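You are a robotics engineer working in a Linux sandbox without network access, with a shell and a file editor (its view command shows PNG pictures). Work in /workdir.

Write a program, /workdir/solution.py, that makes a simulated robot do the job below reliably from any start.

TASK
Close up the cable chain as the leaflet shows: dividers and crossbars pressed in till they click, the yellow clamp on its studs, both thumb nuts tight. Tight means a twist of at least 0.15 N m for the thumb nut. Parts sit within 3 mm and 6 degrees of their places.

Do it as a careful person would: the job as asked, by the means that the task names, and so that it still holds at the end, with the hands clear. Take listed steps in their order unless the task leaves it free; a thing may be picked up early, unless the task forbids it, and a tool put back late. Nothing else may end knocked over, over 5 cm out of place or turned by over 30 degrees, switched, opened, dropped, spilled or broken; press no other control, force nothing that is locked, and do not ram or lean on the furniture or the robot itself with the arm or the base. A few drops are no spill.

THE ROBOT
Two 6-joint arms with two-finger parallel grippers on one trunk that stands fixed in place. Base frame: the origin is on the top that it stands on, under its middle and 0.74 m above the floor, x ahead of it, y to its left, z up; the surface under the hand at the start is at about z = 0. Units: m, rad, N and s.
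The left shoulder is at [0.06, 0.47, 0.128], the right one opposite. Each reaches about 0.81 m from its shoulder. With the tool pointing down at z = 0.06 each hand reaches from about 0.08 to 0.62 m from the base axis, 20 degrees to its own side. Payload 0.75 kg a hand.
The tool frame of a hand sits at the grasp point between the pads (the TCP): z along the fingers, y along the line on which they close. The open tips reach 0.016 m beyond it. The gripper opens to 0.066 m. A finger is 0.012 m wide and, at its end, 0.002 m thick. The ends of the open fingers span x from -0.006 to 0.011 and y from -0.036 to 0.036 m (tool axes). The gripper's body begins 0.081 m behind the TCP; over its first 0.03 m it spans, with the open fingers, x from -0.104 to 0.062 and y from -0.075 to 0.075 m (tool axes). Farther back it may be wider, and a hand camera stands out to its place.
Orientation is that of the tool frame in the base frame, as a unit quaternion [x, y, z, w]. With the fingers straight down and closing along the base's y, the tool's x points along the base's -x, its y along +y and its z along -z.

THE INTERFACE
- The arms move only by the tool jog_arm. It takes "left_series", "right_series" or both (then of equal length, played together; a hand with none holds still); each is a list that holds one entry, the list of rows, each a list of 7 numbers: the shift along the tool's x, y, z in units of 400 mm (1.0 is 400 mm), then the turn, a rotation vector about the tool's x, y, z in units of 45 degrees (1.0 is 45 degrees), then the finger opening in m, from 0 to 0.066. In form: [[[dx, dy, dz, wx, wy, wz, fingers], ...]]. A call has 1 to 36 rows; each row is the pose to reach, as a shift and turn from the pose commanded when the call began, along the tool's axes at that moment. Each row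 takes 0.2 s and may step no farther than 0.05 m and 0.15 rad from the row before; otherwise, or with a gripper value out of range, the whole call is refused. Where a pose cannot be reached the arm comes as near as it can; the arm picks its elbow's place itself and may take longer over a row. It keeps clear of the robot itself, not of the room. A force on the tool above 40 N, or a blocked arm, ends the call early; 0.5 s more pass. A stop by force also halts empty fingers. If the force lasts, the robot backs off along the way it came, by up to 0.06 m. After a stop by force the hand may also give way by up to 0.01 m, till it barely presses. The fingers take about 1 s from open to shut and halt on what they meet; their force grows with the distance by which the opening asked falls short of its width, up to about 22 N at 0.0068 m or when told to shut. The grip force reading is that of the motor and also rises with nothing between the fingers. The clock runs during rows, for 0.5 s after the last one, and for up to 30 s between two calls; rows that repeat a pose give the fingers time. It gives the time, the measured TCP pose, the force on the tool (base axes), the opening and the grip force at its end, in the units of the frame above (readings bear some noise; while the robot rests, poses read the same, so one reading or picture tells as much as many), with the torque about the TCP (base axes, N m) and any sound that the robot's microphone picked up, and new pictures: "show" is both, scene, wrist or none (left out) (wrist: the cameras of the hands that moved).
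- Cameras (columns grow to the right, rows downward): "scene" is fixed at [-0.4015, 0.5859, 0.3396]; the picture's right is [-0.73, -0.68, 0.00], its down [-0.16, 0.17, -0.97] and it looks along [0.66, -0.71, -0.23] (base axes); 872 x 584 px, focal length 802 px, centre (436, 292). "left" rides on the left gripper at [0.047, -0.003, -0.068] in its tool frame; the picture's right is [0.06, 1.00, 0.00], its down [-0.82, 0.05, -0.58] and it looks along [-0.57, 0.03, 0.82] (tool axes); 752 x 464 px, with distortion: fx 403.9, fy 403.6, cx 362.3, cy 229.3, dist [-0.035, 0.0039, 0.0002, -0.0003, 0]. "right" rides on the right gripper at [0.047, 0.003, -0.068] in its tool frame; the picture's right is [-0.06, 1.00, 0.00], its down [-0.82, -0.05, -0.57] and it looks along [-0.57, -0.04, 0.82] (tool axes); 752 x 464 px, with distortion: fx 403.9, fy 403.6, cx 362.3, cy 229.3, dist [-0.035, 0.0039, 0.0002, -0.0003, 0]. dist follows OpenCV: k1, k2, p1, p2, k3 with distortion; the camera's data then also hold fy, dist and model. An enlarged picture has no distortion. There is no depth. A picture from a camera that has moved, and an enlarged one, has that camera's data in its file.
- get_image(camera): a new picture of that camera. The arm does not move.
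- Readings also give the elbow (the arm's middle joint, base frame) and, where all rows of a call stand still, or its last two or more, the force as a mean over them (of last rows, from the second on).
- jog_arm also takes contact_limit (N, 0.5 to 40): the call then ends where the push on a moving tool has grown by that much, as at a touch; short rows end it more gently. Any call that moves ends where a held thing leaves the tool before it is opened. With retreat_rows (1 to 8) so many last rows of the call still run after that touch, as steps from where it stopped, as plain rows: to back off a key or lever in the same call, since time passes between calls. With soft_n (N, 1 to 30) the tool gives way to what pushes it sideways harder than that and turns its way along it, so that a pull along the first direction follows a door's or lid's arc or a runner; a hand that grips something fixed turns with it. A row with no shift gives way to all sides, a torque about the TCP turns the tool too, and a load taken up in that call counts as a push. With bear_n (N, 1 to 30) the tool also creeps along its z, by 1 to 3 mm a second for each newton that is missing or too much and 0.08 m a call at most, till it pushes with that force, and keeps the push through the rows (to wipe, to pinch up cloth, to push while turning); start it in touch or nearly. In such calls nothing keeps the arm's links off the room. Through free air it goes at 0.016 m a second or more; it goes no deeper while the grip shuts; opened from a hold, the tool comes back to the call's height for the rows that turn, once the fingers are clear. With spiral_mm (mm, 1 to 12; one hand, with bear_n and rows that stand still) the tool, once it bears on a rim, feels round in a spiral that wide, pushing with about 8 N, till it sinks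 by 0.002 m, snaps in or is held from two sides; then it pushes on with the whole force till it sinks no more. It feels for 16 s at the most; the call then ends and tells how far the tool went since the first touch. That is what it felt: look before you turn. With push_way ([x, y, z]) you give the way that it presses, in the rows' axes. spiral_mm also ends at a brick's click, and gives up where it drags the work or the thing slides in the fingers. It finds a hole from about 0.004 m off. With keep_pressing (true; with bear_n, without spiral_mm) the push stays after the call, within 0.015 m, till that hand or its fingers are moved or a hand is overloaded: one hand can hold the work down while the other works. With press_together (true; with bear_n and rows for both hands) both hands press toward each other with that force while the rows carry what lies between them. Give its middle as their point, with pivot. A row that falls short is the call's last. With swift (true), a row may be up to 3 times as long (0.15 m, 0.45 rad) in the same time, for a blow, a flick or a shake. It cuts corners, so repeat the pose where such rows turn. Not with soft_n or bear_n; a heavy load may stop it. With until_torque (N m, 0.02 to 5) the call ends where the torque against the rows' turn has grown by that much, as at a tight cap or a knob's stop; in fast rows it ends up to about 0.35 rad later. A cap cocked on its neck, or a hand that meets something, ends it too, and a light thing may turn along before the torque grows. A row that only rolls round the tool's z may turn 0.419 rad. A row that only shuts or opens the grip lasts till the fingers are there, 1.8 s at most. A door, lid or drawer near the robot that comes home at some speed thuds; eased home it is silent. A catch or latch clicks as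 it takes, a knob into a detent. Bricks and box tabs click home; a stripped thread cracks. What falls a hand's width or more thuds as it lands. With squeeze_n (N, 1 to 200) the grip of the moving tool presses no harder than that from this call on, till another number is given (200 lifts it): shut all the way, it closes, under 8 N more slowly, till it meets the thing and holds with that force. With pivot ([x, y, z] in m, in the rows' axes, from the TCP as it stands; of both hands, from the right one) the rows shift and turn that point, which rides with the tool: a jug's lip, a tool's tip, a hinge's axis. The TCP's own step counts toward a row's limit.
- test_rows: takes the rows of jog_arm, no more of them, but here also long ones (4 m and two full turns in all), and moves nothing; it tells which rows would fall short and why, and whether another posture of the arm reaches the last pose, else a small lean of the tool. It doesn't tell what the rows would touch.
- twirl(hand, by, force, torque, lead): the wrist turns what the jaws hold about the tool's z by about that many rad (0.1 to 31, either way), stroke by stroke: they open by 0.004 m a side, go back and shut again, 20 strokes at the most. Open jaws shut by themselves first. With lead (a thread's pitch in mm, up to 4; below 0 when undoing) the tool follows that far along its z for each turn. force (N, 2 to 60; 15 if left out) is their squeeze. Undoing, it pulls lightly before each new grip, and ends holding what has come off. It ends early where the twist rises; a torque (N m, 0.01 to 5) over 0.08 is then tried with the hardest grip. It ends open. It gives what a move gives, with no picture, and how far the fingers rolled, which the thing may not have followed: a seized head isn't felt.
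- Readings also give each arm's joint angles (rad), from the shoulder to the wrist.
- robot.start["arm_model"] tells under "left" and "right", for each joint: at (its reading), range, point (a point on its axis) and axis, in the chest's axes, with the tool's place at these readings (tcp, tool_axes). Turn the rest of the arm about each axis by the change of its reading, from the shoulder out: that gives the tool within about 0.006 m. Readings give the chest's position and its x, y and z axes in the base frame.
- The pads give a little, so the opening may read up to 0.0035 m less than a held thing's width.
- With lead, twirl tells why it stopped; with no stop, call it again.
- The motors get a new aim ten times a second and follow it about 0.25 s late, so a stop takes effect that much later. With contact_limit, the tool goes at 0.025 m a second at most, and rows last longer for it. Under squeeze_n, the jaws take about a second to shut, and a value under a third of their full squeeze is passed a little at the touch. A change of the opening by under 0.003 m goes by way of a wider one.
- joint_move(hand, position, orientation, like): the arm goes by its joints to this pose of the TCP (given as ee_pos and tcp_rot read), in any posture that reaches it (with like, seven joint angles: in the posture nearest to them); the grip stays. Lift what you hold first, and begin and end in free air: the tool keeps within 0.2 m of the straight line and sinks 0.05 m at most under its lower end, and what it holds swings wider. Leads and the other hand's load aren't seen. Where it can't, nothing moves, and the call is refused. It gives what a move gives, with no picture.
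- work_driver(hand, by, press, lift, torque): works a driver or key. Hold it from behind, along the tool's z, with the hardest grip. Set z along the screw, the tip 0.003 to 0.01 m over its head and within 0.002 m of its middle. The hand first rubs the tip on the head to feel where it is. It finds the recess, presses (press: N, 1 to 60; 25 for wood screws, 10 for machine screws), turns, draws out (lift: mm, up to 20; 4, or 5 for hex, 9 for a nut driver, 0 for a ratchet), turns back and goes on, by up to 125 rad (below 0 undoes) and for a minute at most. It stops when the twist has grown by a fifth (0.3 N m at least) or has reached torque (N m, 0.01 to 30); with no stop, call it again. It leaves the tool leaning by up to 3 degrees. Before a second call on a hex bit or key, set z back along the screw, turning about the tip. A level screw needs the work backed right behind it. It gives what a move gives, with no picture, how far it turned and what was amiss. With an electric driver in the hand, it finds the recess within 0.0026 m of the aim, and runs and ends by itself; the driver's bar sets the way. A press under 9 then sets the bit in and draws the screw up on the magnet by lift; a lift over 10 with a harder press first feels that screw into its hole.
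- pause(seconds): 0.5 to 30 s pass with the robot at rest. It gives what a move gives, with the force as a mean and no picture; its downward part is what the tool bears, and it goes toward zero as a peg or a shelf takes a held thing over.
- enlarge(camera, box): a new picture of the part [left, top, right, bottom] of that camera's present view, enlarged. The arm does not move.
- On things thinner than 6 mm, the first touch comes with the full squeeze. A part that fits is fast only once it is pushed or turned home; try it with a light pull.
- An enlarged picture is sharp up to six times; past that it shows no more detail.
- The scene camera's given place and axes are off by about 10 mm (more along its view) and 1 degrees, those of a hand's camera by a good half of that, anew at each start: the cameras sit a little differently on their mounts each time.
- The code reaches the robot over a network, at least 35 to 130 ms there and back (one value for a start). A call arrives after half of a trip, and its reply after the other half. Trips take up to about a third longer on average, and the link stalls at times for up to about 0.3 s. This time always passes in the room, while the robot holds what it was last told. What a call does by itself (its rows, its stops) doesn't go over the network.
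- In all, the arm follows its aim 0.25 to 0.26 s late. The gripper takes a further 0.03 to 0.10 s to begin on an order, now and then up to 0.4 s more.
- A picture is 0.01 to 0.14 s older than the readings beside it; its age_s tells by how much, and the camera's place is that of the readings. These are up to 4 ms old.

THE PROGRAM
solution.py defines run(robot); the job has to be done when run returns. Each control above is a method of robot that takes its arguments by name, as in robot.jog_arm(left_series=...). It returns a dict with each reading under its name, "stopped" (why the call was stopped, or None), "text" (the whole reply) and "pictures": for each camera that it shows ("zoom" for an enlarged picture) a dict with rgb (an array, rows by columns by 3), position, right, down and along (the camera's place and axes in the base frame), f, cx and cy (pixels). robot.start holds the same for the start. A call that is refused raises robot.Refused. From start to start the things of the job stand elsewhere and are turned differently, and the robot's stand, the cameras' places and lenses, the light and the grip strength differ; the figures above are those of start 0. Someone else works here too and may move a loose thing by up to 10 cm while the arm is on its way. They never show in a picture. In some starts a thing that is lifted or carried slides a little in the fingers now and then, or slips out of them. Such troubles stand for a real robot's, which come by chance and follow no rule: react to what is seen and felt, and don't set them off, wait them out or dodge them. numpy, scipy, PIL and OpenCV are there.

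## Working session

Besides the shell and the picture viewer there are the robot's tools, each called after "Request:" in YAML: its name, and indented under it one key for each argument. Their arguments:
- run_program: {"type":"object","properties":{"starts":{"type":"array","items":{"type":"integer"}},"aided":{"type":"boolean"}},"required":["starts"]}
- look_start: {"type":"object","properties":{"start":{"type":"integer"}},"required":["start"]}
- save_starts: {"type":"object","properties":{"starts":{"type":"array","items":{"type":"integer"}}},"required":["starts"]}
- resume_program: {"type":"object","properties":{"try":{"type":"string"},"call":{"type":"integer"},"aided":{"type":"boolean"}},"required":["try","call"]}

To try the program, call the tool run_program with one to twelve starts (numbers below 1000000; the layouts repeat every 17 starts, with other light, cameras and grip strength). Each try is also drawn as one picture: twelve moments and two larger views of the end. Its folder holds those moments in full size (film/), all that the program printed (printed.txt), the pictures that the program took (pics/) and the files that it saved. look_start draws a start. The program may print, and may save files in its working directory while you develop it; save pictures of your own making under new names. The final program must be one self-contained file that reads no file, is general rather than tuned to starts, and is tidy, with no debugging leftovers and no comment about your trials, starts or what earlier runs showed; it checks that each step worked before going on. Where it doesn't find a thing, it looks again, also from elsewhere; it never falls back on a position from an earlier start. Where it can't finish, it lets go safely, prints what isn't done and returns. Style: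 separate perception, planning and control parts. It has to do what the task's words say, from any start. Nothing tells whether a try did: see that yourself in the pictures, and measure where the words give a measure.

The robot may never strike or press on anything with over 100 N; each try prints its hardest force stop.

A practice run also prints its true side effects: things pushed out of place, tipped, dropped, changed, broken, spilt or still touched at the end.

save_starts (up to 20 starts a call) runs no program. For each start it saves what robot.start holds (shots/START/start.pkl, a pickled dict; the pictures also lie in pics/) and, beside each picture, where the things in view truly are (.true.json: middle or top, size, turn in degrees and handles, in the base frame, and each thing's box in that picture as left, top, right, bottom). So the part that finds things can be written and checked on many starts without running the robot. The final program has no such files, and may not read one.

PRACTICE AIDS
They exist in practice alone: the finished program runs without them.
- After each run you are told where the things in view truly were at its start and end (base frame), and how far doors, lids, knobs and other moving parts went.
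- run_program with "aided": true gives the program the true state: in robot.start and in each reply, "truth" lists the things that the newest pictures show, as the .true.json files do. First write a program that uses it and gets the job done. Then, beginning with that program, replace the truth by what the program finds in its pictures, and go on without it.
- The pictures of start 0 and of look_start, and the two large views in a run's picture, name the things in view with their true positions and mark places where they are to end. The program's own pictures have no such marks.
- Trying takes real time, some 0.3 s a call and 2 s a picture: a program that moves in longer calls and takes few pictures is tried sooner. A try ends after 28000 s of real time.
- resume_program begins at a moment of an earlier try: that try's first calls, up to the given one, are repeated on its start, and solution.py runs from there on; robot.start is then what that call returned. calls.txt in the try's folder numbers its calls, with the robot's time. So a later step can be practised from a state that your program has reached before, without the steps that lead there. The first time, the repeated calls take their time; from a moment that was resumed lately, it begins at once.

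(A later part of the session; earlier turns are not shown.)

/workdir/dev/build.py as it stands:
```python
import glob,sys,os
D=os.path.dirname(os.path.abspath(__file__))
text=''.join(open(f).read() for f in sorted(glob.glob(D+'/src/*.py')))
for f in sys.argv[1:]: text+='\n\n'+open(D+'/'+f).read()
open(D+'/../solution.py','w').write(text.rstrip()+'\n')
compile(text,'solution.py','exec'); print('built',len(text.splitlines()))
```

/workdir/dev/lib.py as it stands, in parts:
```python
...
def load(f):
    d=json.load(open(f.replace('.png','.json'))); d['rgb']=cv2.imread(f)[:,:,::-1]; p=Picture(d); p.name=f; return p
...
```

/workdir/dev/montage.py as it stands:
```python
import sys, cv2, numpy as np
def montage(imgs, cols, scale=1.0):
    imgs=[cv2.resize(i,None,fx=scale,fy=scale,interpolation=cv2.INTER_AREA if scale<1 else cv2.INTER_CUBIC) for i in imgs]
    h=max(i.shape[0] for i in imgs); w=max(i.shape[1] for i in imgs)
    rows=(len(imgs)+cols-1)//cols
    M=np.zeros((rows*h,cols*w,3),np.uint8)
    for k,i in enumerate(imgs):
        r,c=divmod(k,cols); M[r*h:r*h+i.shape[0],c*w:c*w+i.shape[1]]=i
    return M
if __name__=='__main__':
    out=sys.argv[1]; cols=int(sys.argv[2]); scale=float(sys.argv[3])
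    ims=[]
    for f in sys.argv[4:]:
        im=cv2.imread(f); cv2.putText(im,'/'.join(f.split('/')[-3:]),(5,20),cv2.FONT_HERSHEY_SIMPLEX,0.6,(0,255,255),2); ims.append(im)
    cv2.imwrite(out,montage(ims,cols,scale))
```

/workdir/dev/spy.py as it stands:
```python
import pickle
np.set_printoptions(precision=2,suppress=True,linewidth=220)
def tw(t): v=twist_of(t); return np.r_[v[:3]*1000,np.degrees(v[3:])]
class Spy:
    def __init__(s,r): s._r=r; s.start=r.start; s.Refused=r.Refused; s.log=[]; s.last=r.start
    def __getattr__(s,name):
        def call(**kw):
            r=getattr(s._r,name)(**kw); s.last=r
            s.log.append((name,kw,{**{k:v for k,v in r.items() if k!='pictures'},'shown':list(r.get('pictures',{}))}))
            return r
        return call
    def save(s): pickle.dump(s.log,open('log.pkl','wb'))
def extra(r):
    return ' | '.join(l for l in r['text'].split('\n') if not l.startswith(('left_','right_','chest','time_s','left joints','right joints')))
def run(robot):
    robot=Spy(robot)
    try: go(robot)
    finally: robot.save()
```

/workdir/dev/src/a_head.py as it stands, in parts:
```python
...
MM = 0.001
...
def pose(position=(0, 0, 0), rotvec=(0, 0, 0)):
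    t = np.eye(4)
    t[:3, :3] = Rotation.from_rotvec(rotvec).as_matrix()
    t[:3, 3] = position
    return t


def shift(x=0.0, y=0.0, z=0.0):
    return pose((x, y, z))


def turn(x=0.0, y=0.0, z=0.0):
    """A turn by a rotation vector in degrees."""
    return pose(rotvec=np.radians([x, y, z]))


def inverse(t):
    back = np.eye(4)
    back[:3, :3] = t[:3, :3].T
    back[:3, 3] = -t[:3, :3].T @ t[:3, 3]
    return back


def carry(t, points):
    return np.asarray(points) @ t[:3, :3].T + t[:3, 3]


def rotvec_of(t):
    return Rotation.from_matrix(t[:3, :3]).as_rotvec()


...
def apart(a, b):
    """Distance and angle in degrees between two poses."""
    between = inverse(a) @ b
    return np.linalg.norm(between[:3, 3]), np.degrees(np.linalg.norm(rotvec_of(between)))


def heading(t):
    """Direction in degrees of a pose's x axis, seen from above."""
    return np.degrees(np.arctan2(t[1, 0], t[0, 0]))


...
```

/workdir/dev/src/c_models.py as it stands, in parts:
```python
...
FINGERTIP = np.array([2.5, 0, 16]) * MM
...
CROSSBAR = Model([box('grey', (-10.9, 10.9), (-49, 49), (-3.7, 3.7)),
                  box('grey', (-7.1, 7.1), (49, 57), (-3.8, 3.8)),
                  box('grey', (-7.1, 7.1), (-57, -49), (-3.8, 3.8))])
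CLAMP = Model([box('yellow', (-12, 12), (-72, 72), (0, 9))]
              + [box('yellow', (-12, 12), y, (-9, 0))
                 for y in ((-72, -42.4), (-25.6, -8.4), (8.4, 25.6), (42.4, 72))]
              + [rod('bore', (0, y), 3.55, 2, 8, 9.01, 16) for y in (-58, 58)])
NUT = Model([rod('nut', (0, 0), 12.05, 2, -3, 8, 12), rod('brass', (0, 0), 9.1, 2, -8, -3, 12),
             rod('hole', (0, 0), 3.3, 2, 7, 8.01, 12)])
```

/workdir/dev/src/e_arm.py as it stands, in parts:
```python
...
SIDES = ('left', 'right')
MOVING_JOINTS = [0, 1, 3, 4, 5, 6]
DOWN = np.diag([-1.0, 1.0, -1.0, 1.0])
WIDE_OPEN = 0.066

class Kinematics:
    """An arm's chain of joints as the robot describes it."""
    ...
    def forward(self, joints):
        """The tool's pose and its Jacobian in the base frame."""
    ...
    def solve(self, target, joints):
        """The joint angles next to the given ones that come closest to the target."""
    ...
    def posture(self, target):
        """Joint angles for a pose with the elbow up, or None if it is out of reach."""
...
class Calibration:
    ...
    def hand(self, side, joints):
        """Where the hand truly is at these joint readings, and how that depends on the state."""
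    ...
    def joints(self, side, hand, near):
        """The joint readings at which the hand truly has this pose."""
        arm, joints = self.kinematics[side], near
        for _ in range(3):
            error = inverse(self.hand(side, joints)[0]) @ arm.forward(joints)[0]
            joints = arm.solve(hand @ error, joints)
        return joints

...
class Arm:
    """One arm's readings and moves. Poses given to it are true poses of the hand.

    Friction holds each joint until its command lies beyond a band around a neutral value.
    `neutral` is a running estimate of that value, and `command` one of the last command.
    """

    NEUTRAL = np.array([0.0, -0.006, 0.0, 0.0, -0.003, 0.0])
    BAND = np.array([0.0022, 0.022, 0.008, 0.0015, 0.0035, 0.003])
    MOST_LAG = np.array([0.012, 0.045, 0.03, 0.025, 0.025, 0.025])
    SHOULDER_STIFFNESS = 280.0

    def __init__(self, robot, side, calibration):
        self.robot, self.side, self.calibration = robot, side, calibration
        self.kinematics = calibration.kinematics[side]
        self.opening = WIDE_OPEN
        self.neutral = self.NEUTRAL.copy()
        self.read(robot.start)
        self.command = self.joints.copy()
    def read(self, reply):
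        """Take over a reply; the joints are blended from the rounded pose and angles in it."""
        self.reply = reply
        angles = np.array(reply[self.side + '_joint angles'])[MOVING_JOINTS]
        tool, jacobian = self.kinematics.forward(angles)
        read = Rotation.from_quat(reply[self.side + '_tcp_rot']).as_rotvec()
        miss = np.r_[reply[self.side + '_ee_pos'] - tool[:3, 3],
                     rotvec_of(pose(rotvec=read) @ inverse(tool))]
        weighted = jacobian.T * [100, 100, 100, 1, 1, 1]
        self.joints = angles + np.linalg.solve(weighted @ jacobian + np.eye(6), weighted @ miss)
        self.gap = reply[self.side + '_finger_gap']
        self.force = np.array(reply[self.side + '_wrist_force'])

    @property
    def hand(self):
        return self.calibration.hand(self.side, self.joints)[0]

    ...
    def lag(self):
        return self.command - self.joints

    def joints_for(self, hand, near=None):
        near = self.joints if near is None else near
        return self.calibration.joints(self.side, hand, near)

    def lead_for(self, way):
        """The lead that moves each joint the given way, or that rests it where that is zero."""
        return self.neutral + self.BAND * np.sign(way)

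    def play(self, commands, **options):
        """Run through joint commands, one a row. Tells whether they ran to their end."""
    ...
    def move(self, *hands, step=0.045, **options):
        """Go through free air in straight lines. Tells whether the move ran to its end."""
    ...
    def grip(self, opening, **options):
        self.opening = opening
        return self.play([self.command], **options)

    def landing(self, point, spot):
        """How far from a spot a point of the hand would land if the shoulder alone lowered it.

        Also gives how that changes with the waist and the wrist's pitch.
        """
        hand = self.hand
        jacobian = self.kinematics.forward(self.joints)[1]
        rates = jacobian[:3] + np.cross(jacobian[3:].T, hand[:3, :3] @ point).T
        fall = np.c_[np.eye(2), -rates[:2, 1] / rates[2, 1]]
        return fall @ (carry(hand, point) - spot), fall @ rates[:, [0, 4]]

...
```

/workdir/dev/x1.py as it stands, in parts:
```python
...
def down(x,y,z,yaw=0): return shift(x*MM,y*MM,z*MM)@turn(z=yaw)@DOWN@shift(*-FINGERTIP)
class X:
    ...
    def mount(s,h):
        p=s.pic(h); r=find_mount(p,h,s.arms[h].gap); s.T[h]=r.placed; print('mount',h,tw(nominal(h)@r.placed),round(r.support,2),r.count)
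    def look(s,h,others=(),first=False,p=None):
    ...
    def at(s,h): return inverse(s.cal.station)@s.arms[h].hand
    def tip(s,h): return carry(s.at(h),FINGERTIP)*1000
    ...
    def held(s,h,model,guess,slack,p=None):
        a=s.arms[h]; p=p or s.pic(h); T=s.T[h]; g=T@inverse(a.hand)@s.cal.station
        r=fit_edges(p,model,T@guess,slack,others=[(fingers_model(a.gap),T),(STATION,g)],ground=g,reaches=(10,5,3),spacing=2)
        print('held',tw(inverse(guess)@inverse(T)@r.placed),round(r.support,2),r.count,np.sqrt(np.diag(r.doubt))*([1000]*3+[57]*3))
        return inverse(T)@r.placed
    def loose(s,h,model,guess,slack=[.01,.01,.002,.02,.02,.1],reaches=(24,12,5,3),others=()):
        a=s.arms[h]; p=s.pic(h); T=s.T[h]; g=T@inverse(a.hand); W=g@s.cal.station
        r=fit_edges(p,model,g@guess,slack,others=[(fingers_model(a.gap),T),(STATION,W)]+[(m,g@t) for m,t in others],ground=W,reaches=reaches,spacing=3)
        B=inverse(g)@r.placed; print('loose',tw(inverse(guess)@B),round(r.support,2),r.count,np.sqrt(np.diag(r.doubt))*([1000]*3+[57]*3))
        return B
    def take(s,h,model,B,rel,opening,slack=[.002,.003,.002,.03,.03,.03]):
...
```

```bash
cd /workdir/dev && cat > e5.py <<'EOF'
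def go(robot):
    x=X(robot,shift(.355,.025,0)); L,R=x.arms['left'],x.arms['right']
    rng=np.random.default_rng(int(abs(robot.start['left_ee_pos'][0])*1e4))
    variant=int(round(robot.start['left_ee_pos'][0]*1e4))%2
    print('variant',variant)
    R.move(down(330,-420,200,0))
    for A,spots in ((L,[(355,115,0),(355,-125,0),(340,0,-90),(300,-200,0)]),(R,[(300,-190,0),(410,-190,90)])):
        if A is R: L.move(down(330,400,200,0))
        for px,py,yaw in spots:
            A.move(down(px,py,130,yaw),down(px,py,100,yaw))
            for trial,(back,n) in enumerate(((2.5,3),(2.5,5),(4,3))):
                H=down(px+rng.uniform(-3,3),py+rng.uniform(-3,3),90,yaw)
                goal=A.joints_for(H); way=np.sign(A.joints_for(shift(z=-.01)@H)-goal); way[[0,3,5]]=1
                way[1]=1
                c=goal+A.lead_for(way); E=[]
                extra_=np.array([.004,.010,.006,.006,.008,.008])
                for it in range(4):
                    d=way*(2*A.BAND+extra_*back/2.5)
                    rows=[c-d,c-d]+[c-d*(1-(k+1)/n) for k in range(n)]
                    A.play(rows); e=(carry(A.hand,FINGERTIP)-carry(H,FINGERTIP))*1000; E.append(e)
                    if it<3: c=c+goal-A.joints
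                p0=carry(A.hand,FINGERTIP); rot=np.degrees(rotvec_of(A.hand@inverse(H)))
                dq=A.joints_for(shift(z=-.006)@A.hand)-A.joints
                A.play([c+dq*(k+1)/3 for k in range(3)])
                print(A.side[0],(px,py),back,n,*np.round(E,1),'rot',rot.round(1),'down',((carry(A.hand,FINGERTIP)-p0)*1000).round(1),way,(A.lag*1000).round(0))
            A.move(down(px,py,130,yaw))
EOF
python3 build.py spy.py x1.py e5.py
```

```text
built 847
```

Request:
run_program:
  starts: [1,18]
  aided: true

```text
start 1: the program crashed; ended at 34 s after 21 calls; force stops 0; side effects: none; picture: runs/023_start1/film.png
truly, at the start (base frame, m): hose clamp middle [0.099, -0.282, 0.009], turned -81.0 degrees; hose divider middle [0.205, 0.135, 0.026], turned 0.0 degrees; hose divider middle [0.205, 0.091, 0.026], turned 0.0 degrees; hose divider middle [0.205, 0.047, 0.026], turned 0.0 degrees; hose divider middle [0.205, 0.003, 0.026], turned 0.0 degrees; hose divider middle [0.205, -0.041, 0.026], turned 0.0 degrees; hose divider middle [0.205, -0.085, 0.026], turned 0.0 degrees; crossbar middle [0.139, 0.337, 0.004], turned 14.0 degrees; crossbar middle [0.248, 0.358, 0.012], turned 0.0 degrees; crossbar middle [0.3, 0.352, 0.012], turned 1.0 degrees; crossbar middle [0.467, 0.308, 0.004], turned -27.0 degrees; crossbar middle [0.392, 0.355, 0.012], turned -2.0 degrees; thumb nut middle [0.382, -0.298, 0.008], turned 81.0 degrees; thumb nut middle [0.27, -0.269, 0.008], turned -156.0 degrees; cable chain leaflet middle [0.558, -0.044, 0.133], turned -90.0 degrees
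truly, at the end (base frame, m): hose clamp middle [0.099, -0.282, 0.009], turned -81.0 degrees; hose divider middle [0.205, 0.135, 0.026], turned 0.0 degrees; hose divider middle [0.205, 0.091, 0.026], turned 0.0 degrees; hose divider middle [0.205, 0.047, 0.026], turned 0.0 degrees; hose divider middle [0.205, 0.003, 0.026], turned 0.0 degrees; hose divider middle [0.205, -0.041, 0.026], turned 0.0 degrees; hose divider middle [0.205, -0.085, 0.026], turned 0.0 degrees; crossbar middle [0.139, 0.337, 0.004], turned 14.0 degrees; crossbar middle [0.248, 0.358, 0.012], turned 0.0 degrees; crossbar middle [0.3, 0.352, 0.012], turned 1.0 degrees; crossbar middle [0.467, 0.308, 0.004], turned -27.0 degrees; crossbar middle [0.392, 0.355, 0.012], turned -2.0 degrees; thumb nut middle [0.382, -0.298, 0.008], turned 81.0 degrees; thumb nut middle [0.27, -0.269, 0.008], turned -156.0 degrees; cable chain leaflet middle [0.558, -0.044, 0.133], turned -90.0 degrees
variant 0
l (355, 115) 2.5 3 [-0.6  0.3  0.5] [ 0.1 -0.3 -0.1] [-0.8 -0.2 -1.1] [ 0.4 -0.1  0.4] rot [-0.2  0.1 -0.1] down [-0.2 -0.4 -6.9] [ 1.  1.  1.  1. -1.  1.] [ 3. 16.  4. -6.  1.  8.]
l (355, 115) 2.5 5 [-1.4 -1.2 -1.1] [ 0.3  1.1 -0.2] [-0.9 -0.7  0.3] [1.5 0.8 0.7] rot [-0.2  0.  -0.2] down [-0.6  0.2 -6.4] [ 1.  1.  1.  1. -1.  1.] [ 3. 20.  0. -4.  2.  4.]
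l (355, 115) 4 3 [-1.  -0.5 -0.1] [1.  0.7 0.4] [-0.4  0.   0.2] [-0.4 -0.4 -1. ] rot [ 0.2  0.2 -0.2] down [ 0.2 -0.7 -5.9] [ 1.  1.  1.  1. -1.  1.] [ 2. 14. 11. -3. -5.  3.]
Traceback (most recent call last):
  File "solution.py", line 756, in run
    try: go(robot)
         ~~^^^^^^^
  File "solution.py", line 841, in go
    A.play(rows); e=(carry(A.hand,FINGERTIP)-carry(H,FINGERTIP))*1000; E.append(e)
    ~~~~~~^^^^^^
  File "solution.py", line 647, in play
    self.read(self.robot.jog_arm(**{self.side + '_series': [rows]}, **options))
              ~~~~~~~~~~~~~~~~~~^^^^^^^^^^^^^^^^^^^^^^^^^^^^^^^^^^^^^^^^^^^^^^
  File "solution.py", line 747, in call
    r=getattr(s._r,name)(**kw); s.last=r
Refused: row 1 steps farther than a row can; nothing moved

start 18: the program crashed; ended at 33 s after 21 calls; force stops 0; side effects: none; picture: runs/023_start18/film.png
truly, at the start (base frame, m): hose clamp middle [0.099, -0.282, 0.009], turned -81.0 degrees; hose divider middle [0.205, 0.135, 0.026], turned 0.0 degrees; hose divider middle [0.205, 0.091, 0.026], turned 0.0 degrees; hose divider middle [0.205, 0.047, 0.026], turned 0.0 degrees; hose divider middle [0.205, 0.003, 0.026], turned 0.0 degrees; hose divider middle [0.205, -0.041, 0.026], turned 0.0 degrees; hose divider middle [0.205, -0.085, 0.026], turned 0.0 degrees; crossbar middle [0.139, 0.337, 0.004], turned 14.0 degrees; crossbar middle [0.248, 0.358, 0.012], turned 0.0 degrees; crossbar middle [0.3, 0.352, 0.012], turned 1.0 degrees; crossbar middle [0.467, 0.308, 0.004], turned -27.0 degrees; crossbar middle [0.392, 0.355, 0.012], turned -2.0 degrees; thumb nut middle [0.382, -0.298, 0.008], turned 81.0 degrees; thumb nut middle [0.27, -0.269, 0.008], turned -156.0 degrees;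 cable chain leaflet middle [0.558, -0.044, 0.133], turned -90.0 degrees
truly, at the end (base frame, m): hose clamp middle [0.099, -0.282, 0.009], turned -81.0 degrees; hose divider middle [0.205, 0.135, 0.026], turned 0.0 degrees; hose divider middle [0.205, 0.091, 0.026], turned 0.0 degrees; hose divider middle [0.205, 0.047, 0.026], turned 0.0 degrees; hose divider middle [0.205, 0.003, 0.026], turned 0.0 degrees; hose divider middle [0.205, -0.041, 0.026], turned 0.0 degrees; hose divider middle [0.205, -0.085, 0.026], turned 0.0 degrees; crossbar middle [0.139, 0.337, 0.004], turned 14.0 degrees; crossbar middle [0.248, 0.358, 0.012], turned 0.0 degrees; crossbar middle [0.3, 0.352, 0.012], turned 1.0 degrees; crossbar middle [0.467, 0.308, 0.004], turned -27.0 degrees; crossbar middle [0.392, 0.355, 0.012], turned -2.0 degrees; thumb nut middle [0.382, -0.298, 0.008], turned 81.0 degrees; thumb nut middle [0.27, -0.269, 0.008], turned -156.0 degrees; cable chain leaflet middle [0.558, -0.044, 0.133], turned -90.0 degrees
variant 0
l (355, 115) 2.5 3 [-0.4 -0.2 -0.2] [0.3 0.2 0.4] [ 0.9 -0.2  0.2] [-0.1 -0.1 -0.7] rot [-0.2  0.  -0. ] down [-1.   0.  -5.9] [ 1.  1.  1.  1. -1.  1.] [  2.  12.  12.  -0. -10.   2.]
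l (355, 115) 2.5 5 [ 0.2 -0.3 -0.6] [0.2 0.4 0.1] [0.  0.2 0.5] [-0.4 -0.8 -0.2] rot [-0.  -0.  -0.1] down [-0.6  0.1 -5.1] [ 1.  1.  1.  1. -1.  1.] [-0. 16.  8.  3. -6.  4.]
l (355, 115) 4 3 [ 0.2 -0.3 -0. ] [-0.4  0.4  0.1] [ 0.  -0.1 -0.1] [0.7 0.5 0.6] rot [-0.   0.  -0.1] down [-1.8 -0.6 -6.1] [ 1.  1.  1.  1. -1.  1.] [ 0. 18.  4.  0. -3. -0.]
Traceback (most recent call last):
  File "solution.py", line 756, in run
    try: go(robot)
         ~~^^^^^^^
  File "solution.py", line 841, in go
    A.play(rows); e=(carry(A.hand,FINGERTIP)-carry(H,FINGERTIP))*1000; E.append(e)
    ~~~~~~^^^^^^
  File "solution.py", line 647, in play
    self.read(self.robot.jog_arm(**{self.side + '_series': [rows]}, **options))
              ~~~~~~~~~~~~~~~~~~^^^^^^^^^^^^^^^^^^^^^^^^^^^^^^^^^^^^^^^^^^^^^^
  File "solution.py", line 747, in call
    r=getattr(s._r,name)(**kw); s.last=r
Refused: row 1 steps farther than a row can; nothing moved
```

```bash
cd /workdir/dev && cat > e6.py <<'EOF'
def go(robot):
    x=X(robot,shift(.355,.025,0)); L,R=x.arms['left'],x.arms['right']
    R.move(down(330,-420,200,0)); A=L
    H=down(355,50,90,0); A.move(down(355,50,130,0),H)
    goal=A.joints_for(H); way=np.array([1,1,1,1,-1,1.]); c=goal+A.lead_for(way); A.play([c])
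    d=way*(2*A.BAND+np.array([.004,.010,.006,.006,.008,.008])); e1=np.eye(6)[1]; e5=np.eye(6)[5]
    w=d*[1,0,0,1,1,1]; m=c-A.BAND*way
    V={'ramp':[c-d/2,c-d,c-d,c-d*.66,c-d*.33,c],
       'ramp+nudge':[c-d/2,c-d,c-d,c-d*.66,c-d*.33,c,c-.012*e1,c],
       'ramp+roll':[c-d/2,c-d,c-d,c-d*.66,c-d*.33,c,c+.03*e5,c-.03*e5,c],
       'slow':[c-d/2,c-d,c-d]+[c-d*k for k in (.7,.5,.35,.25,.17,.1,.05,0)],
       'slow+nudges':[c-d/2,c-d,c-d]+[c-d*k-.012*e1*(i%2==0) for i,k in enumerate((.6,.35,.25,.17,.1,.05,0,0))],
       'wrist only':[m-w,m-w]+[m-w*k-.012*e1*(i%2==0) for i,k in enumerate((.5,.2,0,0))],
       'dither':[m+d*k for k in (-.6,-.6,.55,.55,-.45,-.45,.35,.35,-.25,.15,0)],
       'step':[c-d/2,c-d,c-d,c-d*.5,c,c,c]}
    for name,rows in V.items():
        Q=[];P=[];F=[]
        for it in range(9):
            A.play(rows); Q.append(A.joints); P.append(carry(A.hand,FINGERTIP)); F.append(A.force)
        Q=np.array(Q[1:])*1000; P=np.array(P[1:])*1000
        print('%-12s'%name,'std q',Q.std(0).round(1),'std p',P.std(0).round(2),'lag',(rows[-1]*1000-Q.mean(0)).round(1),'waist',(Q[:,0]-Q[:,0].mean()).round(1))
    p=carry(A.hand,FINGERTIP)
    for k in range(3):
        A.read(robot.pause(seconds=1.0)); print('creep',((carry(A.hand,FINGERTIP)-p)*1000).round(2))
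EOF
python3 build.py spy.py x1.py e6.py
```

```text
built 845
```

Request:
run_program:
  starts: [1,18]
  aided: true

```text
start 1: the program ran to its end; ended at 178 s after 78 calls; force stops 0; side effects: none; picture: runs/024_start1/film.png
truly, at the start (base frame, m): hose clamp middle [0.099, -0.282, 0.009], turned -81.0 degrees; hose divider middle [0.205, 0.135, 0.026], turned 0.0 degrees; hose divider middle [0.205, 0.091, 0.026], turned 0.0 degrees; hose divider middle [0.205, 0.047, 0.026], turned 0.0 degrees; hose divider middle [0.205, 0.003, 0.026], turned 0.0 degrees; hose divider middle [0.205, -0.041, 0.026], turned 0.0 degrees; hose divider middle [0.205, -0.085, 0.026], turned 0.0 degrees; crossbar middle [0.139, 0.337, 0.004], turned 14.0 degrees; crossbar middle [0.248, 0.358, 0.012], turned 0.0 degrees; crossbar middle [0.3, 0.352, 0.012], turned 1.0 degrees; crossbar middle [0.467, 0.308, 0.004], turned -27.0 degrees; crossbar middle [0.392, 0.355, 0.012], turned -2.0 degrees; thumb nut middle [0.382, -0.298, 0.008], turned 81.0 degrees; thumb nut middle [0.27, -0.269, 0.008], turned -156.0 degrees; cable chain leaflet middle [0.558, -0.044, 0.133], turned -90.0 degrees
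truly, at the end (base frame, m): hose clamp middle [0.099, -0.282, 0.009], turned -81.0 degrees; hose divider middle [0.205, 0.135, 0.026], turned 0.0 degrees; hose divider middle [0.205, 0.091, 0.026], turned 0.0 degrees; hose divider middle [0.205, 0.047, 0.026], turned 0.0 degrees; hose divider middle [0.205, 0.003, 0.026], turned 0.0 degrees; hose divider middle [0.205, -0.041, 0.026], turned 0.0 degrees; hose divider middle [0.205, -0.085, 0.026], turned 0.0 degrees; crossbar middle [0.139, 0.337, 0.004], turned 14.0 degrees; crossbar middle [0.248, 0.358, 0.012], turned 0.0 degrees; crossbar middle [0.3, 0.352, 0.012], turned 1.0 degrees; crossbar middle [0.467, 0.308, 0.004], turned -27.0 degrees; crossbar middle [0.392, 0.355, 0.012], turned -2.0 degrees; thumb nut middle [0.382, -0.298, 0.008], turned 81.0 degrees; thumb nut middle [0.27, -0.269, 0.008], turned -156.0 degrees; cable chain leaflet middle [0.558, -0.044, 0.133], turned -90.0 degrees
ramp         std q [1.6 1.7 3.2 2.2 2.6 3.1] std p [0.71 0.36 0.59] lag [ 2.9 17.9  3.1 -3.2 -0.2  4.6] waist [ 2.5  1.7  0.9  0.7 -2.1 -0.9 -1.5 -1.2]
ramp+nudge   std q [0.6 3.6 3.9 0.9 2.7 1.1] std p [0.41 0.4  0.92] lag [ 2.8 13.8  5.9 -4.4 -1.6  5.2] waist [ 1.4 -0.2 -0.6 -0.  -0.5 -0.6 -0.2  0.6]
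ramp+roll    std q [1.  2.1 3.5 0.8 2.  2.6] std p [0.53 0.58 0.57] lag [ 1.7 11.4  4.  -2.4  0.1  3.5] waist [-0.7 -1.5 -0.8  2.  -0.2  0.8  0.   0.4]
slow         std q [0.6 1.6 1.5 1.5 1.3 0.8] std p [0.38 0.29 0.79] lag [ 1.9 16.1  2.9 -1.1  1.7  4.9] waist [ 0.9  0.4 -0.4 -0.7 -0.2 -0.4  0.7 -0.4]
slow+nudges  std q [1.  2.5 2.3 1.3 2.2 1. ] std p [0.72 0.39 1.29] lag [ 1.7 15.   4.2 -1.1  0.1  4.8] waist [-0.7 -0.  -1.   0.8 -1.1 -0.4  0.5  2. ]
wrist only   std q [0.8 1.5 1.3 1.  3.  1.4] std p [0.38 0.46 0.72] lag [ 1.9 -9.9 -2.5 -1.1  1.3  3.8] waist [ 0.3 -1.  -0.1  0.5 -0.7  0.8 -1.   1.1]
dither       std q [1.5 3.6 4.5 1.6 2.4 3.1] std p [0.81 0.57 1.27] lag [-1.  -7.9 -1.9 -4.2 -0.1 -1.4] waist [ 0.7 -0.3 -2.3  0.7 -1.7 -0.4  0.6  2.7]
step         std q [1.8 1.5 3.2 1.5 2.8 1.6] std p [0.82 0.41 0.44] lag [ 3.6 15.1  3.2 -2.9  1.3  3.1] waist [ 2.2  0.9 -0.4 -1.2 -1.1  3.1 -2.2 -1.3]
creep [-0.23  0.24 -0.69]
creep [-0.57  0.44 -1.18]
creep [-0.73  0.46 -1.72]

start 18: the program ran to its end; ended at 177 s after 78 calls; force stops 0; side effects: none; picture: runs/024_start18/film.png
truly, at the start (base frame, m): hose clamp middle [0.099, -0.282, 0.009], turned -81.0 degrees; hose divider middle [0.205, 0.135, 0.026], turned 0.0 degrees; hose divider middle [0.205, 0.091, 0.026], turned 0.0 degrees; hose divider middle [0.205, 0.047, 0.026], turned 0.0 degrees; hose divider middle [0.205, 0.003, 0.026], turned 0.0 degrees; hose divider middle [0.205, -0.041, 0.026], turned 0.0 degrees; hose divider middle [0.205, -0.085, 0.026], turned 0.0 degrees; crossbar middle [0.139, 0.337, 0.004], turned 14.0 degrees; crossbar middle [0.248, 0.358, 0.012], turned 0.0 degrees; crossbar middle [0.3, 0.352, 0.012], turned 1.0 degrees; crossbar middle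 [0.467, 0.308, 0.004], turned -27.0 degrees; crossbar middle [0.392, 0.355, 0.012], turned -2.0 degrees; thumb nut middle [0.382, -0.298, 0.008], turned 81.0 degrees; thumb nut middle [0.27, -0.269, 0.008], turned -156.0 degrees; cable chain leaflet middle [0.558, -0.044, 0.133], turned -90.0 degrees
truly, at the end (base frame, m): hose clamp middle [0.099, -0.282, 0.009], turned -81.0 degrees; hose divider middle [0.205, 0.135, 0.026], turned 0.0 degrees; hose divider middle [0.205, 0.091, 0.026], turned 0.0 degrees; hose divider middle [0.205, 0.047, 0.026], turned 0.0 degrees; hose divider middle [0.205, 0.003, 0.026], turned 0.0 degrees; hose divider middle [0.205, -0.041, 0.026], turned 0.0 degrees; hose divider middle [0.205, -0.085, 0.026], turned 0.0 degrees; crossbar middle [0.139, 0.337, 0.004], turned 14.0 degrees; crossbar middle [0.248, 0.358, 0.012], turned 0.0 degrees; crossbar middle [0.3, 0.352, 0.012], turned 1.0 degrees; crossbar middle [0.467, 0.308, 0.004], turned -27.0 degrees; crossbar middle [0.392, 0.355, 0.012], turned -2.0 degrees; thumb nut middle [0.382, -0.298, 0.008], turned 81.0 degrees; thumb nut middle [0.27, -0.269, 0.008], turned -156.0 degrees; cable chain leaflet middle [0.558, -0.044, 0.133], turned -90.0 degrees
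ramp         std q [0.8 2.1 3.  1.2 2.8 2.7] std p [0.26 0.35 0.47] lag [ 0.9 15.7  3.7  3.6  0.7  1.7] waist [-0.3  0.8 -0.4  0.5 -1.4 -0.4  1.4 -0.3]
ramp+nudge   std q [1.1 1.8 3.8 1.7 2.6 2.7] std p [0.64 0.48 1.09] lag [ 1.  14.8  4.3  1.1 -0.3  2.5] waist [ 0.5  0.8 -0.4 -1.2  0.3 -0.7  2.  -1.3]
ramp+roll    std q [0.5 1.3 2.5 1.4 1.3 2.3] std p [0.51 0.66 0.81] lag [ 0.3 10.5  6.   1.2 -3.   4.5] waist [-0.2  0.  -0.2  0.1  0.6 -0.8 -0.2  0.7]
slow         std q [0.9 1.7 2.7 1.7 1.9 2.3] std p [0.17 0.4  0.66] lag [ 0.8 15.4  2.9  2.3  0.7  1.7] waist [-1.2  0.4  0.8  1.7 -0.3 -0.4 -0.7 -0.3]
slow+nudges  std q [0.9 2.6 2.4 1.9 2.9 3.1] std p [0.45 0.31 1.14] lag [ 0.1 14.1  3.6  1.7 -0.7  0.7] waist [-1.2  1.1  0.6  0.3 -0.  -0.5  1.1 -1.3]
wrist only   std q [0.8 0.8 0.7 0.9 2.2 2.9] std p [0.48 0.45 0.44] lag [ 0.5 -7.1  0.   3.6  1.   2.9] waist [ 0.1  0.3 -1.5  0.9 -0.4  0.2  1.2 -0.8]
dither       std q [0.6 2.3 1.4 1.3 2.3 2.5] std p [0.44 0.56 1.35] lag [-1.3 -7.2 -3.   0.4  0.2 -0.7] waist [-0.1 -0.6  0.5  0.1  1.1  0.3 -0.2 -1. ]
step         std q [1.1 2.9 4.1 1.8 3.1 3. ] std p [0.37 0.47 0.46] lag [ 1.8 15.   5.5  1.7 -2.1  4.2] waist [ 0.2  0.6  1.1 -0.3  0.8 -2.   0.8 -1.4]
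creep [-0.29  0.2  -0.58]
creep [-0.5  0.1 -1.1]
creep [-0.68  0.09 -1.57]
```

```bash
cd /workdir/dev && cat > t11.py <<'EOF'
from lib import *
st=pickle.load(open('../shots/1/start.pkl','rb'))
X=[];Y=[]
for R in ('../runs/022_start1/','../runs/021_start1/','../runs/019_start1/'):
  log=pickle.load(open(R+'log.pkl','rb'))
  for h in SIDES:
    K=Kinematics(st['arm_model'][h],st['chest position'])
    a=Arm.__new__(Arm); a.side=h; a.kinematics=K; prev=None
    for i,(n,kw,r) in enumerate(log):
        if h+'_series' not in kw:
            if n=='twirl': prev=None
            continue
        a.read(r); rows=np.array(kw[h+'_series'][0]); T,J=K.forward(a.joints); tau=J.T@np.r_[r[h+'_wrist_force'],r[h+'_moment']]
        if prev is not None and len(rows)<=3 and not r['stopped'] and np.abs(a.joints-prev).max()<0.03:
            t=rows[-1]; dq=K.solve(Tp@pose(t[:3]*.4,t[3:6]*np.pi/4),prev)-prev
            X.append(dq-(a.joints-prev)); Y.append(tau-taup)
        prev=a.joints; Tp=T; taup=tau
X=np.array(X);Y=np.array(Y); print(len(X))
for j in range(6):
    k=(X[:,j]@Y[:,j])/(X[:,j]@X[:,j]); print(j,'k',round(k,1),'inv',round((Y[:,j]@Y[:,j])/(X[:,j]@Y[:,j]),1),'corr',np.corrcoef(X[:,j],Y[:,j])[0,1].round(2),'std lag',(X[:,j].std()*1000).round(1),'std tau',Y[:,j].std().round(2))
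EOF
python3 t11.py
```

```text
251
0 k -45.9 inv -819.9 corr -0.24 std lag 2.2 std tau 0.42
1 k -51.6 inv -148.6 corr -0.59 std lag 20.9 std tau 1.83
2 k -212.2 inv -1183.0 corr -0.42 std lag 4.5 std tau 2.28
3 k -4.7 inv -2545.2 corr -0.04 std lag 1.5 std tau 0.16
4 k -8.4 inv -14910.0 corr -0.02 std lag 4.8 std tau 1.68
5 k -2.5 inv -114.9 corr -0.15 std lag 2.3 std tau 0.04
```

```bash
cd /workdir/dev && python3 - <<'EOF'
s=open('src/e_arm.py').read()
i=s.index('    def landing(')
s=s[:i]+'''    def relax(self, **options):
        """Stop pushing, wherever the hand is."""
        return self.play([self.joints + self.neutral], **options)

    def landing(self, held, goal, radius):
        """How far from a goal a held frame would land if the shoulder alone lowered it.

        The third number is the turn about the vertical as an arc of the given radius. Also gives
        how the three change with the waist and with the wrist's pitch and roll.
        """
        hand = self.hand
        jacobian = self.kinematics.forward(self.joints)[1]
        rates = jacobian[:3] + np.cross(jacobian[3:].T, hand[:3, :3] @ held[:3, 3]).T
        fall = np.c_[np.eye(2), -rates[:2, 1] / rates[2, 1]]
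        miss = np.r_[fall @ (hand @ held - goal)[:3, 3], rotvec_of(hand @ held @ inverse(goal))[2]]
        scale = np.array([1, 1, radius])
        return miss * scale, np.vstack([fall @ rates, jacobian[5]])[:, TRIM_JOINTS] * scale[:, None]

    def aim(self, held, goal, radius, tolerance=0.5 * MM, tries=10):
        """Trim waist and wrist until the held frame would land on the goal.

        The robot overlooks tiny changes of its command, so each trim comes with a nudge to the
        shoulder that stays within that joint's friction.
        """
        for attempt in range(tries + 1):
            miss, rates = self.landing(held, goal, radius)
            if np.abs(miss).max() < tolerance * (1 + 0.06 * attempt):
                return True
            if attempt == tries:
                return False
            trim = -np.linalg.solve(rates, miss)
            way = np.zeros(6)
            way[TRIM_JOINTS] = trim * (np.abs(trim) * np.linalg.norm(rates, axis=0) > 0.7 * tolerance)
            command = self.joints + 0.9 * way + self.lead_for(way, 0.7)
            if not self.play([command - 0.008 * np.eye(6)[1], command]):
                return False
            self.neutral += 0.25 * (self.lag - self.lead_for(way, 0.7)) * (way != 0)

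    def sink(self, depth, force=0.0, rows=2, **options):
        """Lower the hand by the shoulder alone, and press with a force where it is held up."""
        levers = -self.kinematics.forward(self.joints)[1][2]
        way = np.eye(6)[1] * depth / levers[1]
        start = self.joints + self.lead_for(way)
        way[1:3] += force * levers[1:3] / self.STIFFNESS
        return self.play([start + way * (row + 1) / rows for row in range(rows)], **options)

    def roll(self, angle, pace=0.4, **options):
        """Turn the hand about its own axis, by `pace` rad a row."""
        count = max(1, int(np.ceil(abs(angle) / pace)))
        start = self.command
        return self.play([start + np.eye(6)[5] * angle * (row + 1) / count for row in range(count)],
                         **options)

'''
s=s.replace("SHOULDER_STIFFNESS = 280.0","STIFFNESS = np.array([270.0, 225.0])")
s=s.replace("MOVING_JOINTS = [0, 1, 3, 4, 5, 6]\n","MOVING_JOINTS = [0, 1, 3, 4, 5, 6]\nTRIM_JOINTS = [0, 4, 5]\n")
s=s.replace("def lead_for(self, way):","def lead_for(self, way, share=1.0):").replace("return self.neutral + self.BAND * np.sign(way)","return self.neutral + share * self.BAND * np.sign(way)")
s=s.replace("""        self.force = np.array(reply[self.side + '_wrist_force'])
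""","""        self.force = np.array(reply[self.side + '_wrist_force'])
        self.twist = -np.dot(reply[self.side + '_moment'], tool[:3, 2])
""")
open('src/e_arm.py','w').write(s)
EOF
cat > t12.py <<'EOF'
from lib import *
exec(open('x1.py').read())
st=pickle.load(open('../shots/1/start.pkl','rb'))
K=Kinematics(st['arm_model']['left'],st['chest position']); print(K.limits, K.points, K.tool[:3,3])
for z in (2,20,50,100,150,250,300):
    out=[]
    for r in np.arange(100,700,5):
        q=K.posture(down(60+r,470,z,0))
        if q is not None: out.append((r,q))
    print(z,out[0][0],out[-1][0],out[0][1],out[-1][1],[ (r,round(q[2],2)) for r,q in out[-9::2]])
EOF
python3 t12.py
cat > e7.py <<'EOF'
def go(robot):
    T=robot.start['truth']
    d=np.array([t['centre'] for t in T if 'divider' in t['name']])
    x=X(robot,shift(d[0,0]+.15,d[:,1].mean(),0)); L,R=x.arms['left'],x.arms['right']; S=lambda: x.cal.station
    h='right'; A=R
    def where(tag): print(tag,tw(inverse(seat)@x.at(h)@G).round(1),A.force,(A.lag*1000).round(0),extra(A.reply))
    Z=lambda:(x.at(h)@G)[2,3]
    def aim(target,rad):
        n=len(robot.log); ok=A.aim(G,S()@target,rad); where('aim %s %d'%(ok,len(robot.log)-n))
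    L.move(down(330,400,200,0))
    R.move(down(330,-420,260,-30),show='wrist'); x.mount(h)
    R.move(S()@down(-40,-180,150,0),show='wrist'); x.look(h,first=True)
    R.move(S()@down(0,-180,150,180),show='wrist'); x.look(h); print('wrist',x.cal.state[28:34]*1000)
    G=x.take(h,CLAMP,shift(.099,-.282,.009)@turn(z=-81),down(0,-28,-5,90),0.04)
    seat=shift(0,-.215,.025)@turn(z=-90); goal=lambda z: S()@shift(z=z*MM)@seat@inverse(G)
    R.move(goal(70),goal(40),show='wrist'); p=x.look(h,[(CLAMP,G)]); G=x.held(h,CLAMP,G,[.002,.002,.002,.03,.03,.03],p)
    R.move(goal(35),step=.03); where('hover')
    aim(shift(z=.032)@seat,.058)
    R.sink(Z()-0.051); where('sunk')
    if Z()<0.054:
        R.move(goal(2),step=.01); where('down')
    R.relax(); R.grip(0.04); where('open')
    R.move(shift(z=.08)@R.hand,step=.03)
    G=x.take(h,NUT,shift(.27,-.269,.008)@turn(z=-156),turn(z=156-6+15)@down(-2.5,0,-2,0),0.04,[.002,.002,.002,.03,.03,.1])
    print('G',G[:3,3]*1000,'wrist',x.cal.state[28:34]*1000)
    seat=shift(-.058,-.215,.042)@turn(z=heading(x.at(h)@G)-heading(x.at(h))+180)
    R.move(goal(50),goal(24),show='wrist'); p=x.look(h,[(NUT,G),(CLAMP,inverse(x.at(h))@shift(0,-.215,.025)@turn(z=-90))]); G=x.held(h,NUT,G,[.002,.002,.002,.03,.03,.1],p)
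    R.move(goal(17),step=.03); where('hover')
    aim(shift(z=.014)@seat,.005)
    R.sink(Z()-0.050); where('sunk')
    R.sink(0.003,1); where('sunk')
    R.sink(0.003,1,show='wrist'); where('sunk')
    for k in range(14):
        t0=R.reply['time_s']; q0=R.joints[5]
        ok=R.roll(2.7-R.joints[5] if k==0 else 4.5,pace=0.3,until_torque=0.2)
        where('stroke %.2f tw %.2f gap %.1f'%(R.joints[5]-q0,R.twist,R.gap*1000))
        if not ok: break
        R.relax(); R.grip(0.032); R.roll(-4.5); R.grip(0.0)
    for k in range(6):
        q0=R.joints[5]; R.play([R.command+np.eye(6)[5]*.012]*3); print('more %.3f tw %.2f lag %.0f'%(R.joints[5]-q0,R.twist,R.lag[5]*1000),extra(R.reply))
    R.relax(); R.grip(.04); R.move(shift(z=.02)@R.hand,step=.03,show='wrist'); x.look(h); x.loose(h,NUT,S()@seat,[.002,.002,.005,.02,.02,.3])
    R.move(shift(z=.06)@R.hand,step=.03)
    R.move(down(330,-420,200,0))
    h='left'; A=L
    L.move(S()@down(-60,330,260,60),show='wrist'); x.mount('left')
    L.move(S()@down(-40,60,150,0),show='wrist'); x.look('left',first=True)
    for (bx,by,yaw),y in zip(((.3,.352,1),(.248,.358,0),(.392,.355,-2)),(90,30,-30)):
        G=x.take(h,CROSSBAR,shift(bx,by,.012)@turn(z=yaw),down(0,24,-2,-90),0.034)
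        seat=shift(0,y*MM,.05)@turn(z=90)
        L.move(goal(50),goal(16),show='wrist'); p=x.look(h,[(CROSSBAR,G)]); G=x.held(h,CROSSBAR,G,[.001,.001,.001,.01,.01,.01],p)
        L.move(goal(11),step=.03); where('hover')
        aim(shift(z=.007)@seat,.053)
        L.sink(Z()-0.052); where('sunk')
        L.sink(max(0.001,Z()-.051),2); where('press')
        if y==30:
            for f in (8,14,20,26):
                L.sink(0.001,f); where('press %d'%f)
                if 'heard' in L.reply['text']: break
        L.relax(); L.grip(0.034); where('open')
        L.move(S()@down(-30,y,66,0),step=.03,show='wrist'); B=x.loose(h,CROSSBAR,S()@seat,[.003]*3+[.03]*3)
        if apart(B,S()@seat)[0]>0.0025: L.move(S()@down(-30,y,100,0)); continue
        L.opening=0.0; L.move(S()@down(0,y,62,0),step=.03); L.grip(0.0)
        L.sink(x.tip(h)[2]*MM-.054)
        for f in (4,8,12,16,20,25,30):
            L.sink(0.001,f); print(f,x.tip(h).round(1),L.force,extra(L.reply))
            if 'heard' in L.reply['text']: break
        L.relax(); L.opening=0.034
        L.move(S()@down(-30,y,80,0),step=.03,show='wrist'); x.loose(h,CROSSBAR,S()@seat,[.003]*3+[.03]*3)
EOF
python3 build.py spy.py x1.py e7.py
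```

```text
[[-3.05  3.05]
 [-1.82  1.22]
 [ 0.03  3.11]
 [-3.05  3.05]
 [-1.83  2.2 ]
 [-3.05  3.05]] [[0.06 0.47 0.08]
 [0.06 0.47 0.13]
 [0.16 0.29 0.36]
 [0.24 0.12 0.43]
 [0.29 0.04 0.46]
 [0.29 0.04 0.36]] [0.29 0.04 0.26]
2 100 590 [-0.   -0.65  2.89  0.    0.9  -0.  ] [-0.    1.08  0.5   0.    1.57 -0.  ] [(np.int64(550), np.float64(0.98)), (np.int64(560), np.float64(0.89)), (np.int64(570), np.float64(0.79)), (np.int64(580), np.float64(0.67)), (np.int64(590), np.float64(0.5))]
20 100 590 [-0.   -0.72  2.84  0.    1.02 -0.  ] [-0.    1.08  0.42  0.    1.64 -0.  ] [(np.int64(550), np.float64(0.96)), (np.int64(560), np.float64(0.86)), (np.int64(570), np.float64(0.76)), (np.int64(580), np.float64(0.62)), (np.int64(590), np.float64(0.42))]
50 100 585 [-0.   -0.81  2.76  0.    1.19 -0.  ] [-0.    1.05  0.38  0.    1.71 -0.  ] [(np.int64(545), np.float64(0.94)), (np.int64(555), np.float64(0.85)), (np.int64(565), np.float64(0.74)), (np.int64(575), np.float64(0.6)), (np.int64(585), np.float64(0.38))]
100 100 570 [-0.   -0.88  2.62  0.    1.41 -0.  ] [-0.    0.95  0.41  0.    1.78 -0.  ] [(np.int64(530), np.float64(0.94)), (np.int64(540), np.float64(0.85)), (np.int64(550), np.float64(0.74)), (np.int64(560), np.float64(0.61)), (np.int64(570), np.float64(0.41))]
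150 100 555 [-0.   -0.9   2.46  0.    1.59 -0.  ] [-0.    0.96  0.22  0.    1.96 -0.  ] [(np.int64(515), np.float64(0.9)), (np.int64(525), np.float64(0.8)), (np.int64(535), np.float64(0.69)), (np.int64(545), np.float64(0.55)), (np.int64(555), np.float64(0.22))]
250 100 500 [-0.   -0.84  2.09  0.    1.89 -0.  ] [-0.    0.74  0.29  0.    2.12 -0.  ] [(np.int64(460), np.float64(0.86)), (np.int64(470), np.float64(0.78)), (np.int64(480), np.float64(0.67)), (np.int64(490), np.float64(0.54)), (np.int64(500), np.float64(0.29))]
300 100 450 [-0.   -0.77  1.89  0.    2.03 -0.  ] [-0.    0.48  0.56  0.    2.09 -0.  ] [(np.int64(410), np.float64(0.93)), (np.int64(420), np.float64(0.86)), (np.int64(430), np.float64(0.78)), (np.int64(440), np.float64(0.68)), (np.int64(450), np.float64(0.56))]
built 902
```

Request:
run_program:
  starts: [1]
  aided: true

```text
start 1: the program crashed; ended at 232 s after 139 calls; force stops 0; side effects: duct bar2 is still touched; picture: runs/025_start1/film.png
truly, at the start (base frame, m): hose clamp middle [0.099, -0.282, 0.009], turned -81.0 degrees; hose divider middle [0.205, 0.135, 0.026], turned 0.0 degrees; hose divider middle [0.205, 0.091, 0.026], turned 0.0 degrees; hose divider middle [0.205, 0.047, 0.026], turned 0.0 degrees; hose divider middle [0.205, 0.003, 0.026], turned 0.0 degrees; hose divider middle [0.205, -0.041, 0.026], turned 0.0 degrees; hose divider middle [0.205, -0.085, 0.026], turned 0.0 degrees; crossbar middle [0.139, 0.337, 0.004], turned 14.0 degrees; crossbar middle [0.248, 0.358, 0.012], turned 0.0 degrees; crossbar middle [0.3, 0.352, 0.012], turned 1.0 degrees; crossbar middle [0.467, 0.308, 0.004], turned -27.0 degrees; crossbar middle [0.392, 0.355, 0.012], turned -2.0 degrees; thumb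 nut middle [0.382, -0.298, 0.008], turned 81.0 degrees; thumb nut middle [0.27, -0.269, 0.008], turned -156.0 degrees; cable chain leaflet middle [0.558, -0.044, 0.133], turned -90.0 degrees
truly, at the end (base frame, m): hose clamp middle [0.355, -0.19, 0.025], turned -90.0 degrees; hose divider middle [0.205, 0.135, 0.026], turned 0.0 degrees; hose divider middle [0.205, 0.091, 0.026], turned 0.0 degrees; hose divider middle [0.205, 0.047, 0.026], turned 0.0 degrees; hose divider middle [0.205, 0.003, 0.026], turned 0.0 degrees; hose divider middle [0.205, -0.041, 0.026], turned 0.0 degrees; hose divider middle [0.205, -0.085, 0.026], turned 0.0 degrees; crossbar middle [0.139, 0.337, 0.004], turned 14.0 degrees; crossbar middle [0.355, 0.055, 0.05], turned 90.0 degrees; crossbar middle [0.355, 0.115, 0.05], turned 90.0 degrees; crossbar middle [0.467, 0.308, 0.004], turned -27.0 degrees; crossbar middle [0.392, 0.355, 0.012], turned -2.0 degrees; thumb nut middle [0.382, -0.298, 0.008], turned 81.0 degrees; thumb nut middle [0.297, -0.19, 0.042], turned 176.0 degrees; cable chain leaflet middle [0.558, -0.044, 0.133], turned -90.0 degrees
6 -1.33 -1.34  0.03 -0.24] 0.49 184 [0.04 0.06 0.15 0.13 0.57 0.04]
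look left 0.68 459 miss [-0.41 -0.09 -0.52  0.16 -0.04 -0.01] after [ 0.    0.1  -0.    0.06  0.    0.02]
held [ 0.41  0.56  1.78  1.35 -0.07  0.31] 0.78 287 [0.03 0.04 0.11 0.16 0.53 0.03]
hover [ 1.6 -2.4  8.  -0.2 -0.5  0.5] [  8.  -12.8   0.1] [ -4. -27.   3.  -5.  -1.   1.] 
aim True 5 [-0.2 -0.4  9.4 -0.8 -0.8  0.2] [ 1.  -2.5 -0.2] [-6. -0. -7. -4.  2.  3.] 
sunk [ 0.4 -0.9  3.7 -0.9 -1.5  0.4] [-2.2  1.7  4.1] [-8. 24. -6. -2.  4.  0.] 
press [ 0.3 -0.9  2.9 -1.  -1.7  0.4] [-2.4  5.1  6.8] [-8. 28. -3. -5.  2.  4.] 
press 8 [ 0.2 -0.8  2.8 -1.1 -1.7  0.4] [-4.8  9.1 11.7] [-8. 38.  3. -6.  2.  4.] 
press 14 [ 0.2 -0.7  2.8 -1.2 -1.8  0.5] [ 0.4 -1.6 19.7] [-8. 49. 10. -7.  2.  5.] 
press 20 [ 0.3 -0.6  2.9 -1.4 -2.   0.5] [-2.3  2.9 23.7] [-9. 59. 19. -4.  1.  2.] 
press 26 [-0.1  0.1 -1.  -1.5 -2.4  0.3] [ 2.8 -3.4 26. ] [-11.  64.  25.  -3.   5.   4.] heard: snap
open [-0.6 -0.6 -0.2 -1.7 -2.4  0.4] [-5.8  9.3 -2.7] [-7. -2. -3. -6.  1.  5.] 
loose [-0.09  0.28 -0.12 -0.06 -0.06  0.05] 0.94 225 [0.05 0.08 0.13 0.17 0.92 0.04]
4 [ 0.2 30.9 53.6] [-4.8  8.3  5.8] 
8 [ 0.2 30.9 53.6] [ 0.4  0.6 14.1] 
12 [ 0.2 31.  53.6] [ 1.  -0.7 18.9] 
16 [ 0.1 31.  53.6] [ 4.7 -7.  25.1] 
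20 [ 0.1 31.1 53.4] [  7.2 -10.1  31.5] 
25 [ 0.2 31.1 53.5] [ 10.7 -14.   33.8] 
30 [ 0.2 31.1 53.6] [ 5.8 -8.8 37.3] 
Traceback (most recent call last):
  File "solution.py", line 769, in run
    try: go(robot)
         ~~^^^^^^^
  File "solution.py", line 901, in go
    L.relax(); L.opening=0.034
    ~~~~~~~^^
  File "solution.py", line 700, in relax
    return self.play([self.joints + self.neutral], **options)
           ~~~~~~~~~^^^^^^^^^^^^^^^^^^^^^^^^^^^^^^^^^^^^^^^^^
  File "solution.py", line 649, in play
    self.read(self.robot.jog_arm(**{self.side + '_series': [rows]}, **options))
              ~~~~~~~~~~~~~~~~~~^^^^^^^^^^^^^^^^^^^^^^^^^^^^^^^^^^^^^^^^^^^^^^
  File "solution.py", line 760, in call
    r=getattr(s._r,name)(**kw); s.last=r
Refused: row 1 steps farther than a row can; nothing moved
```

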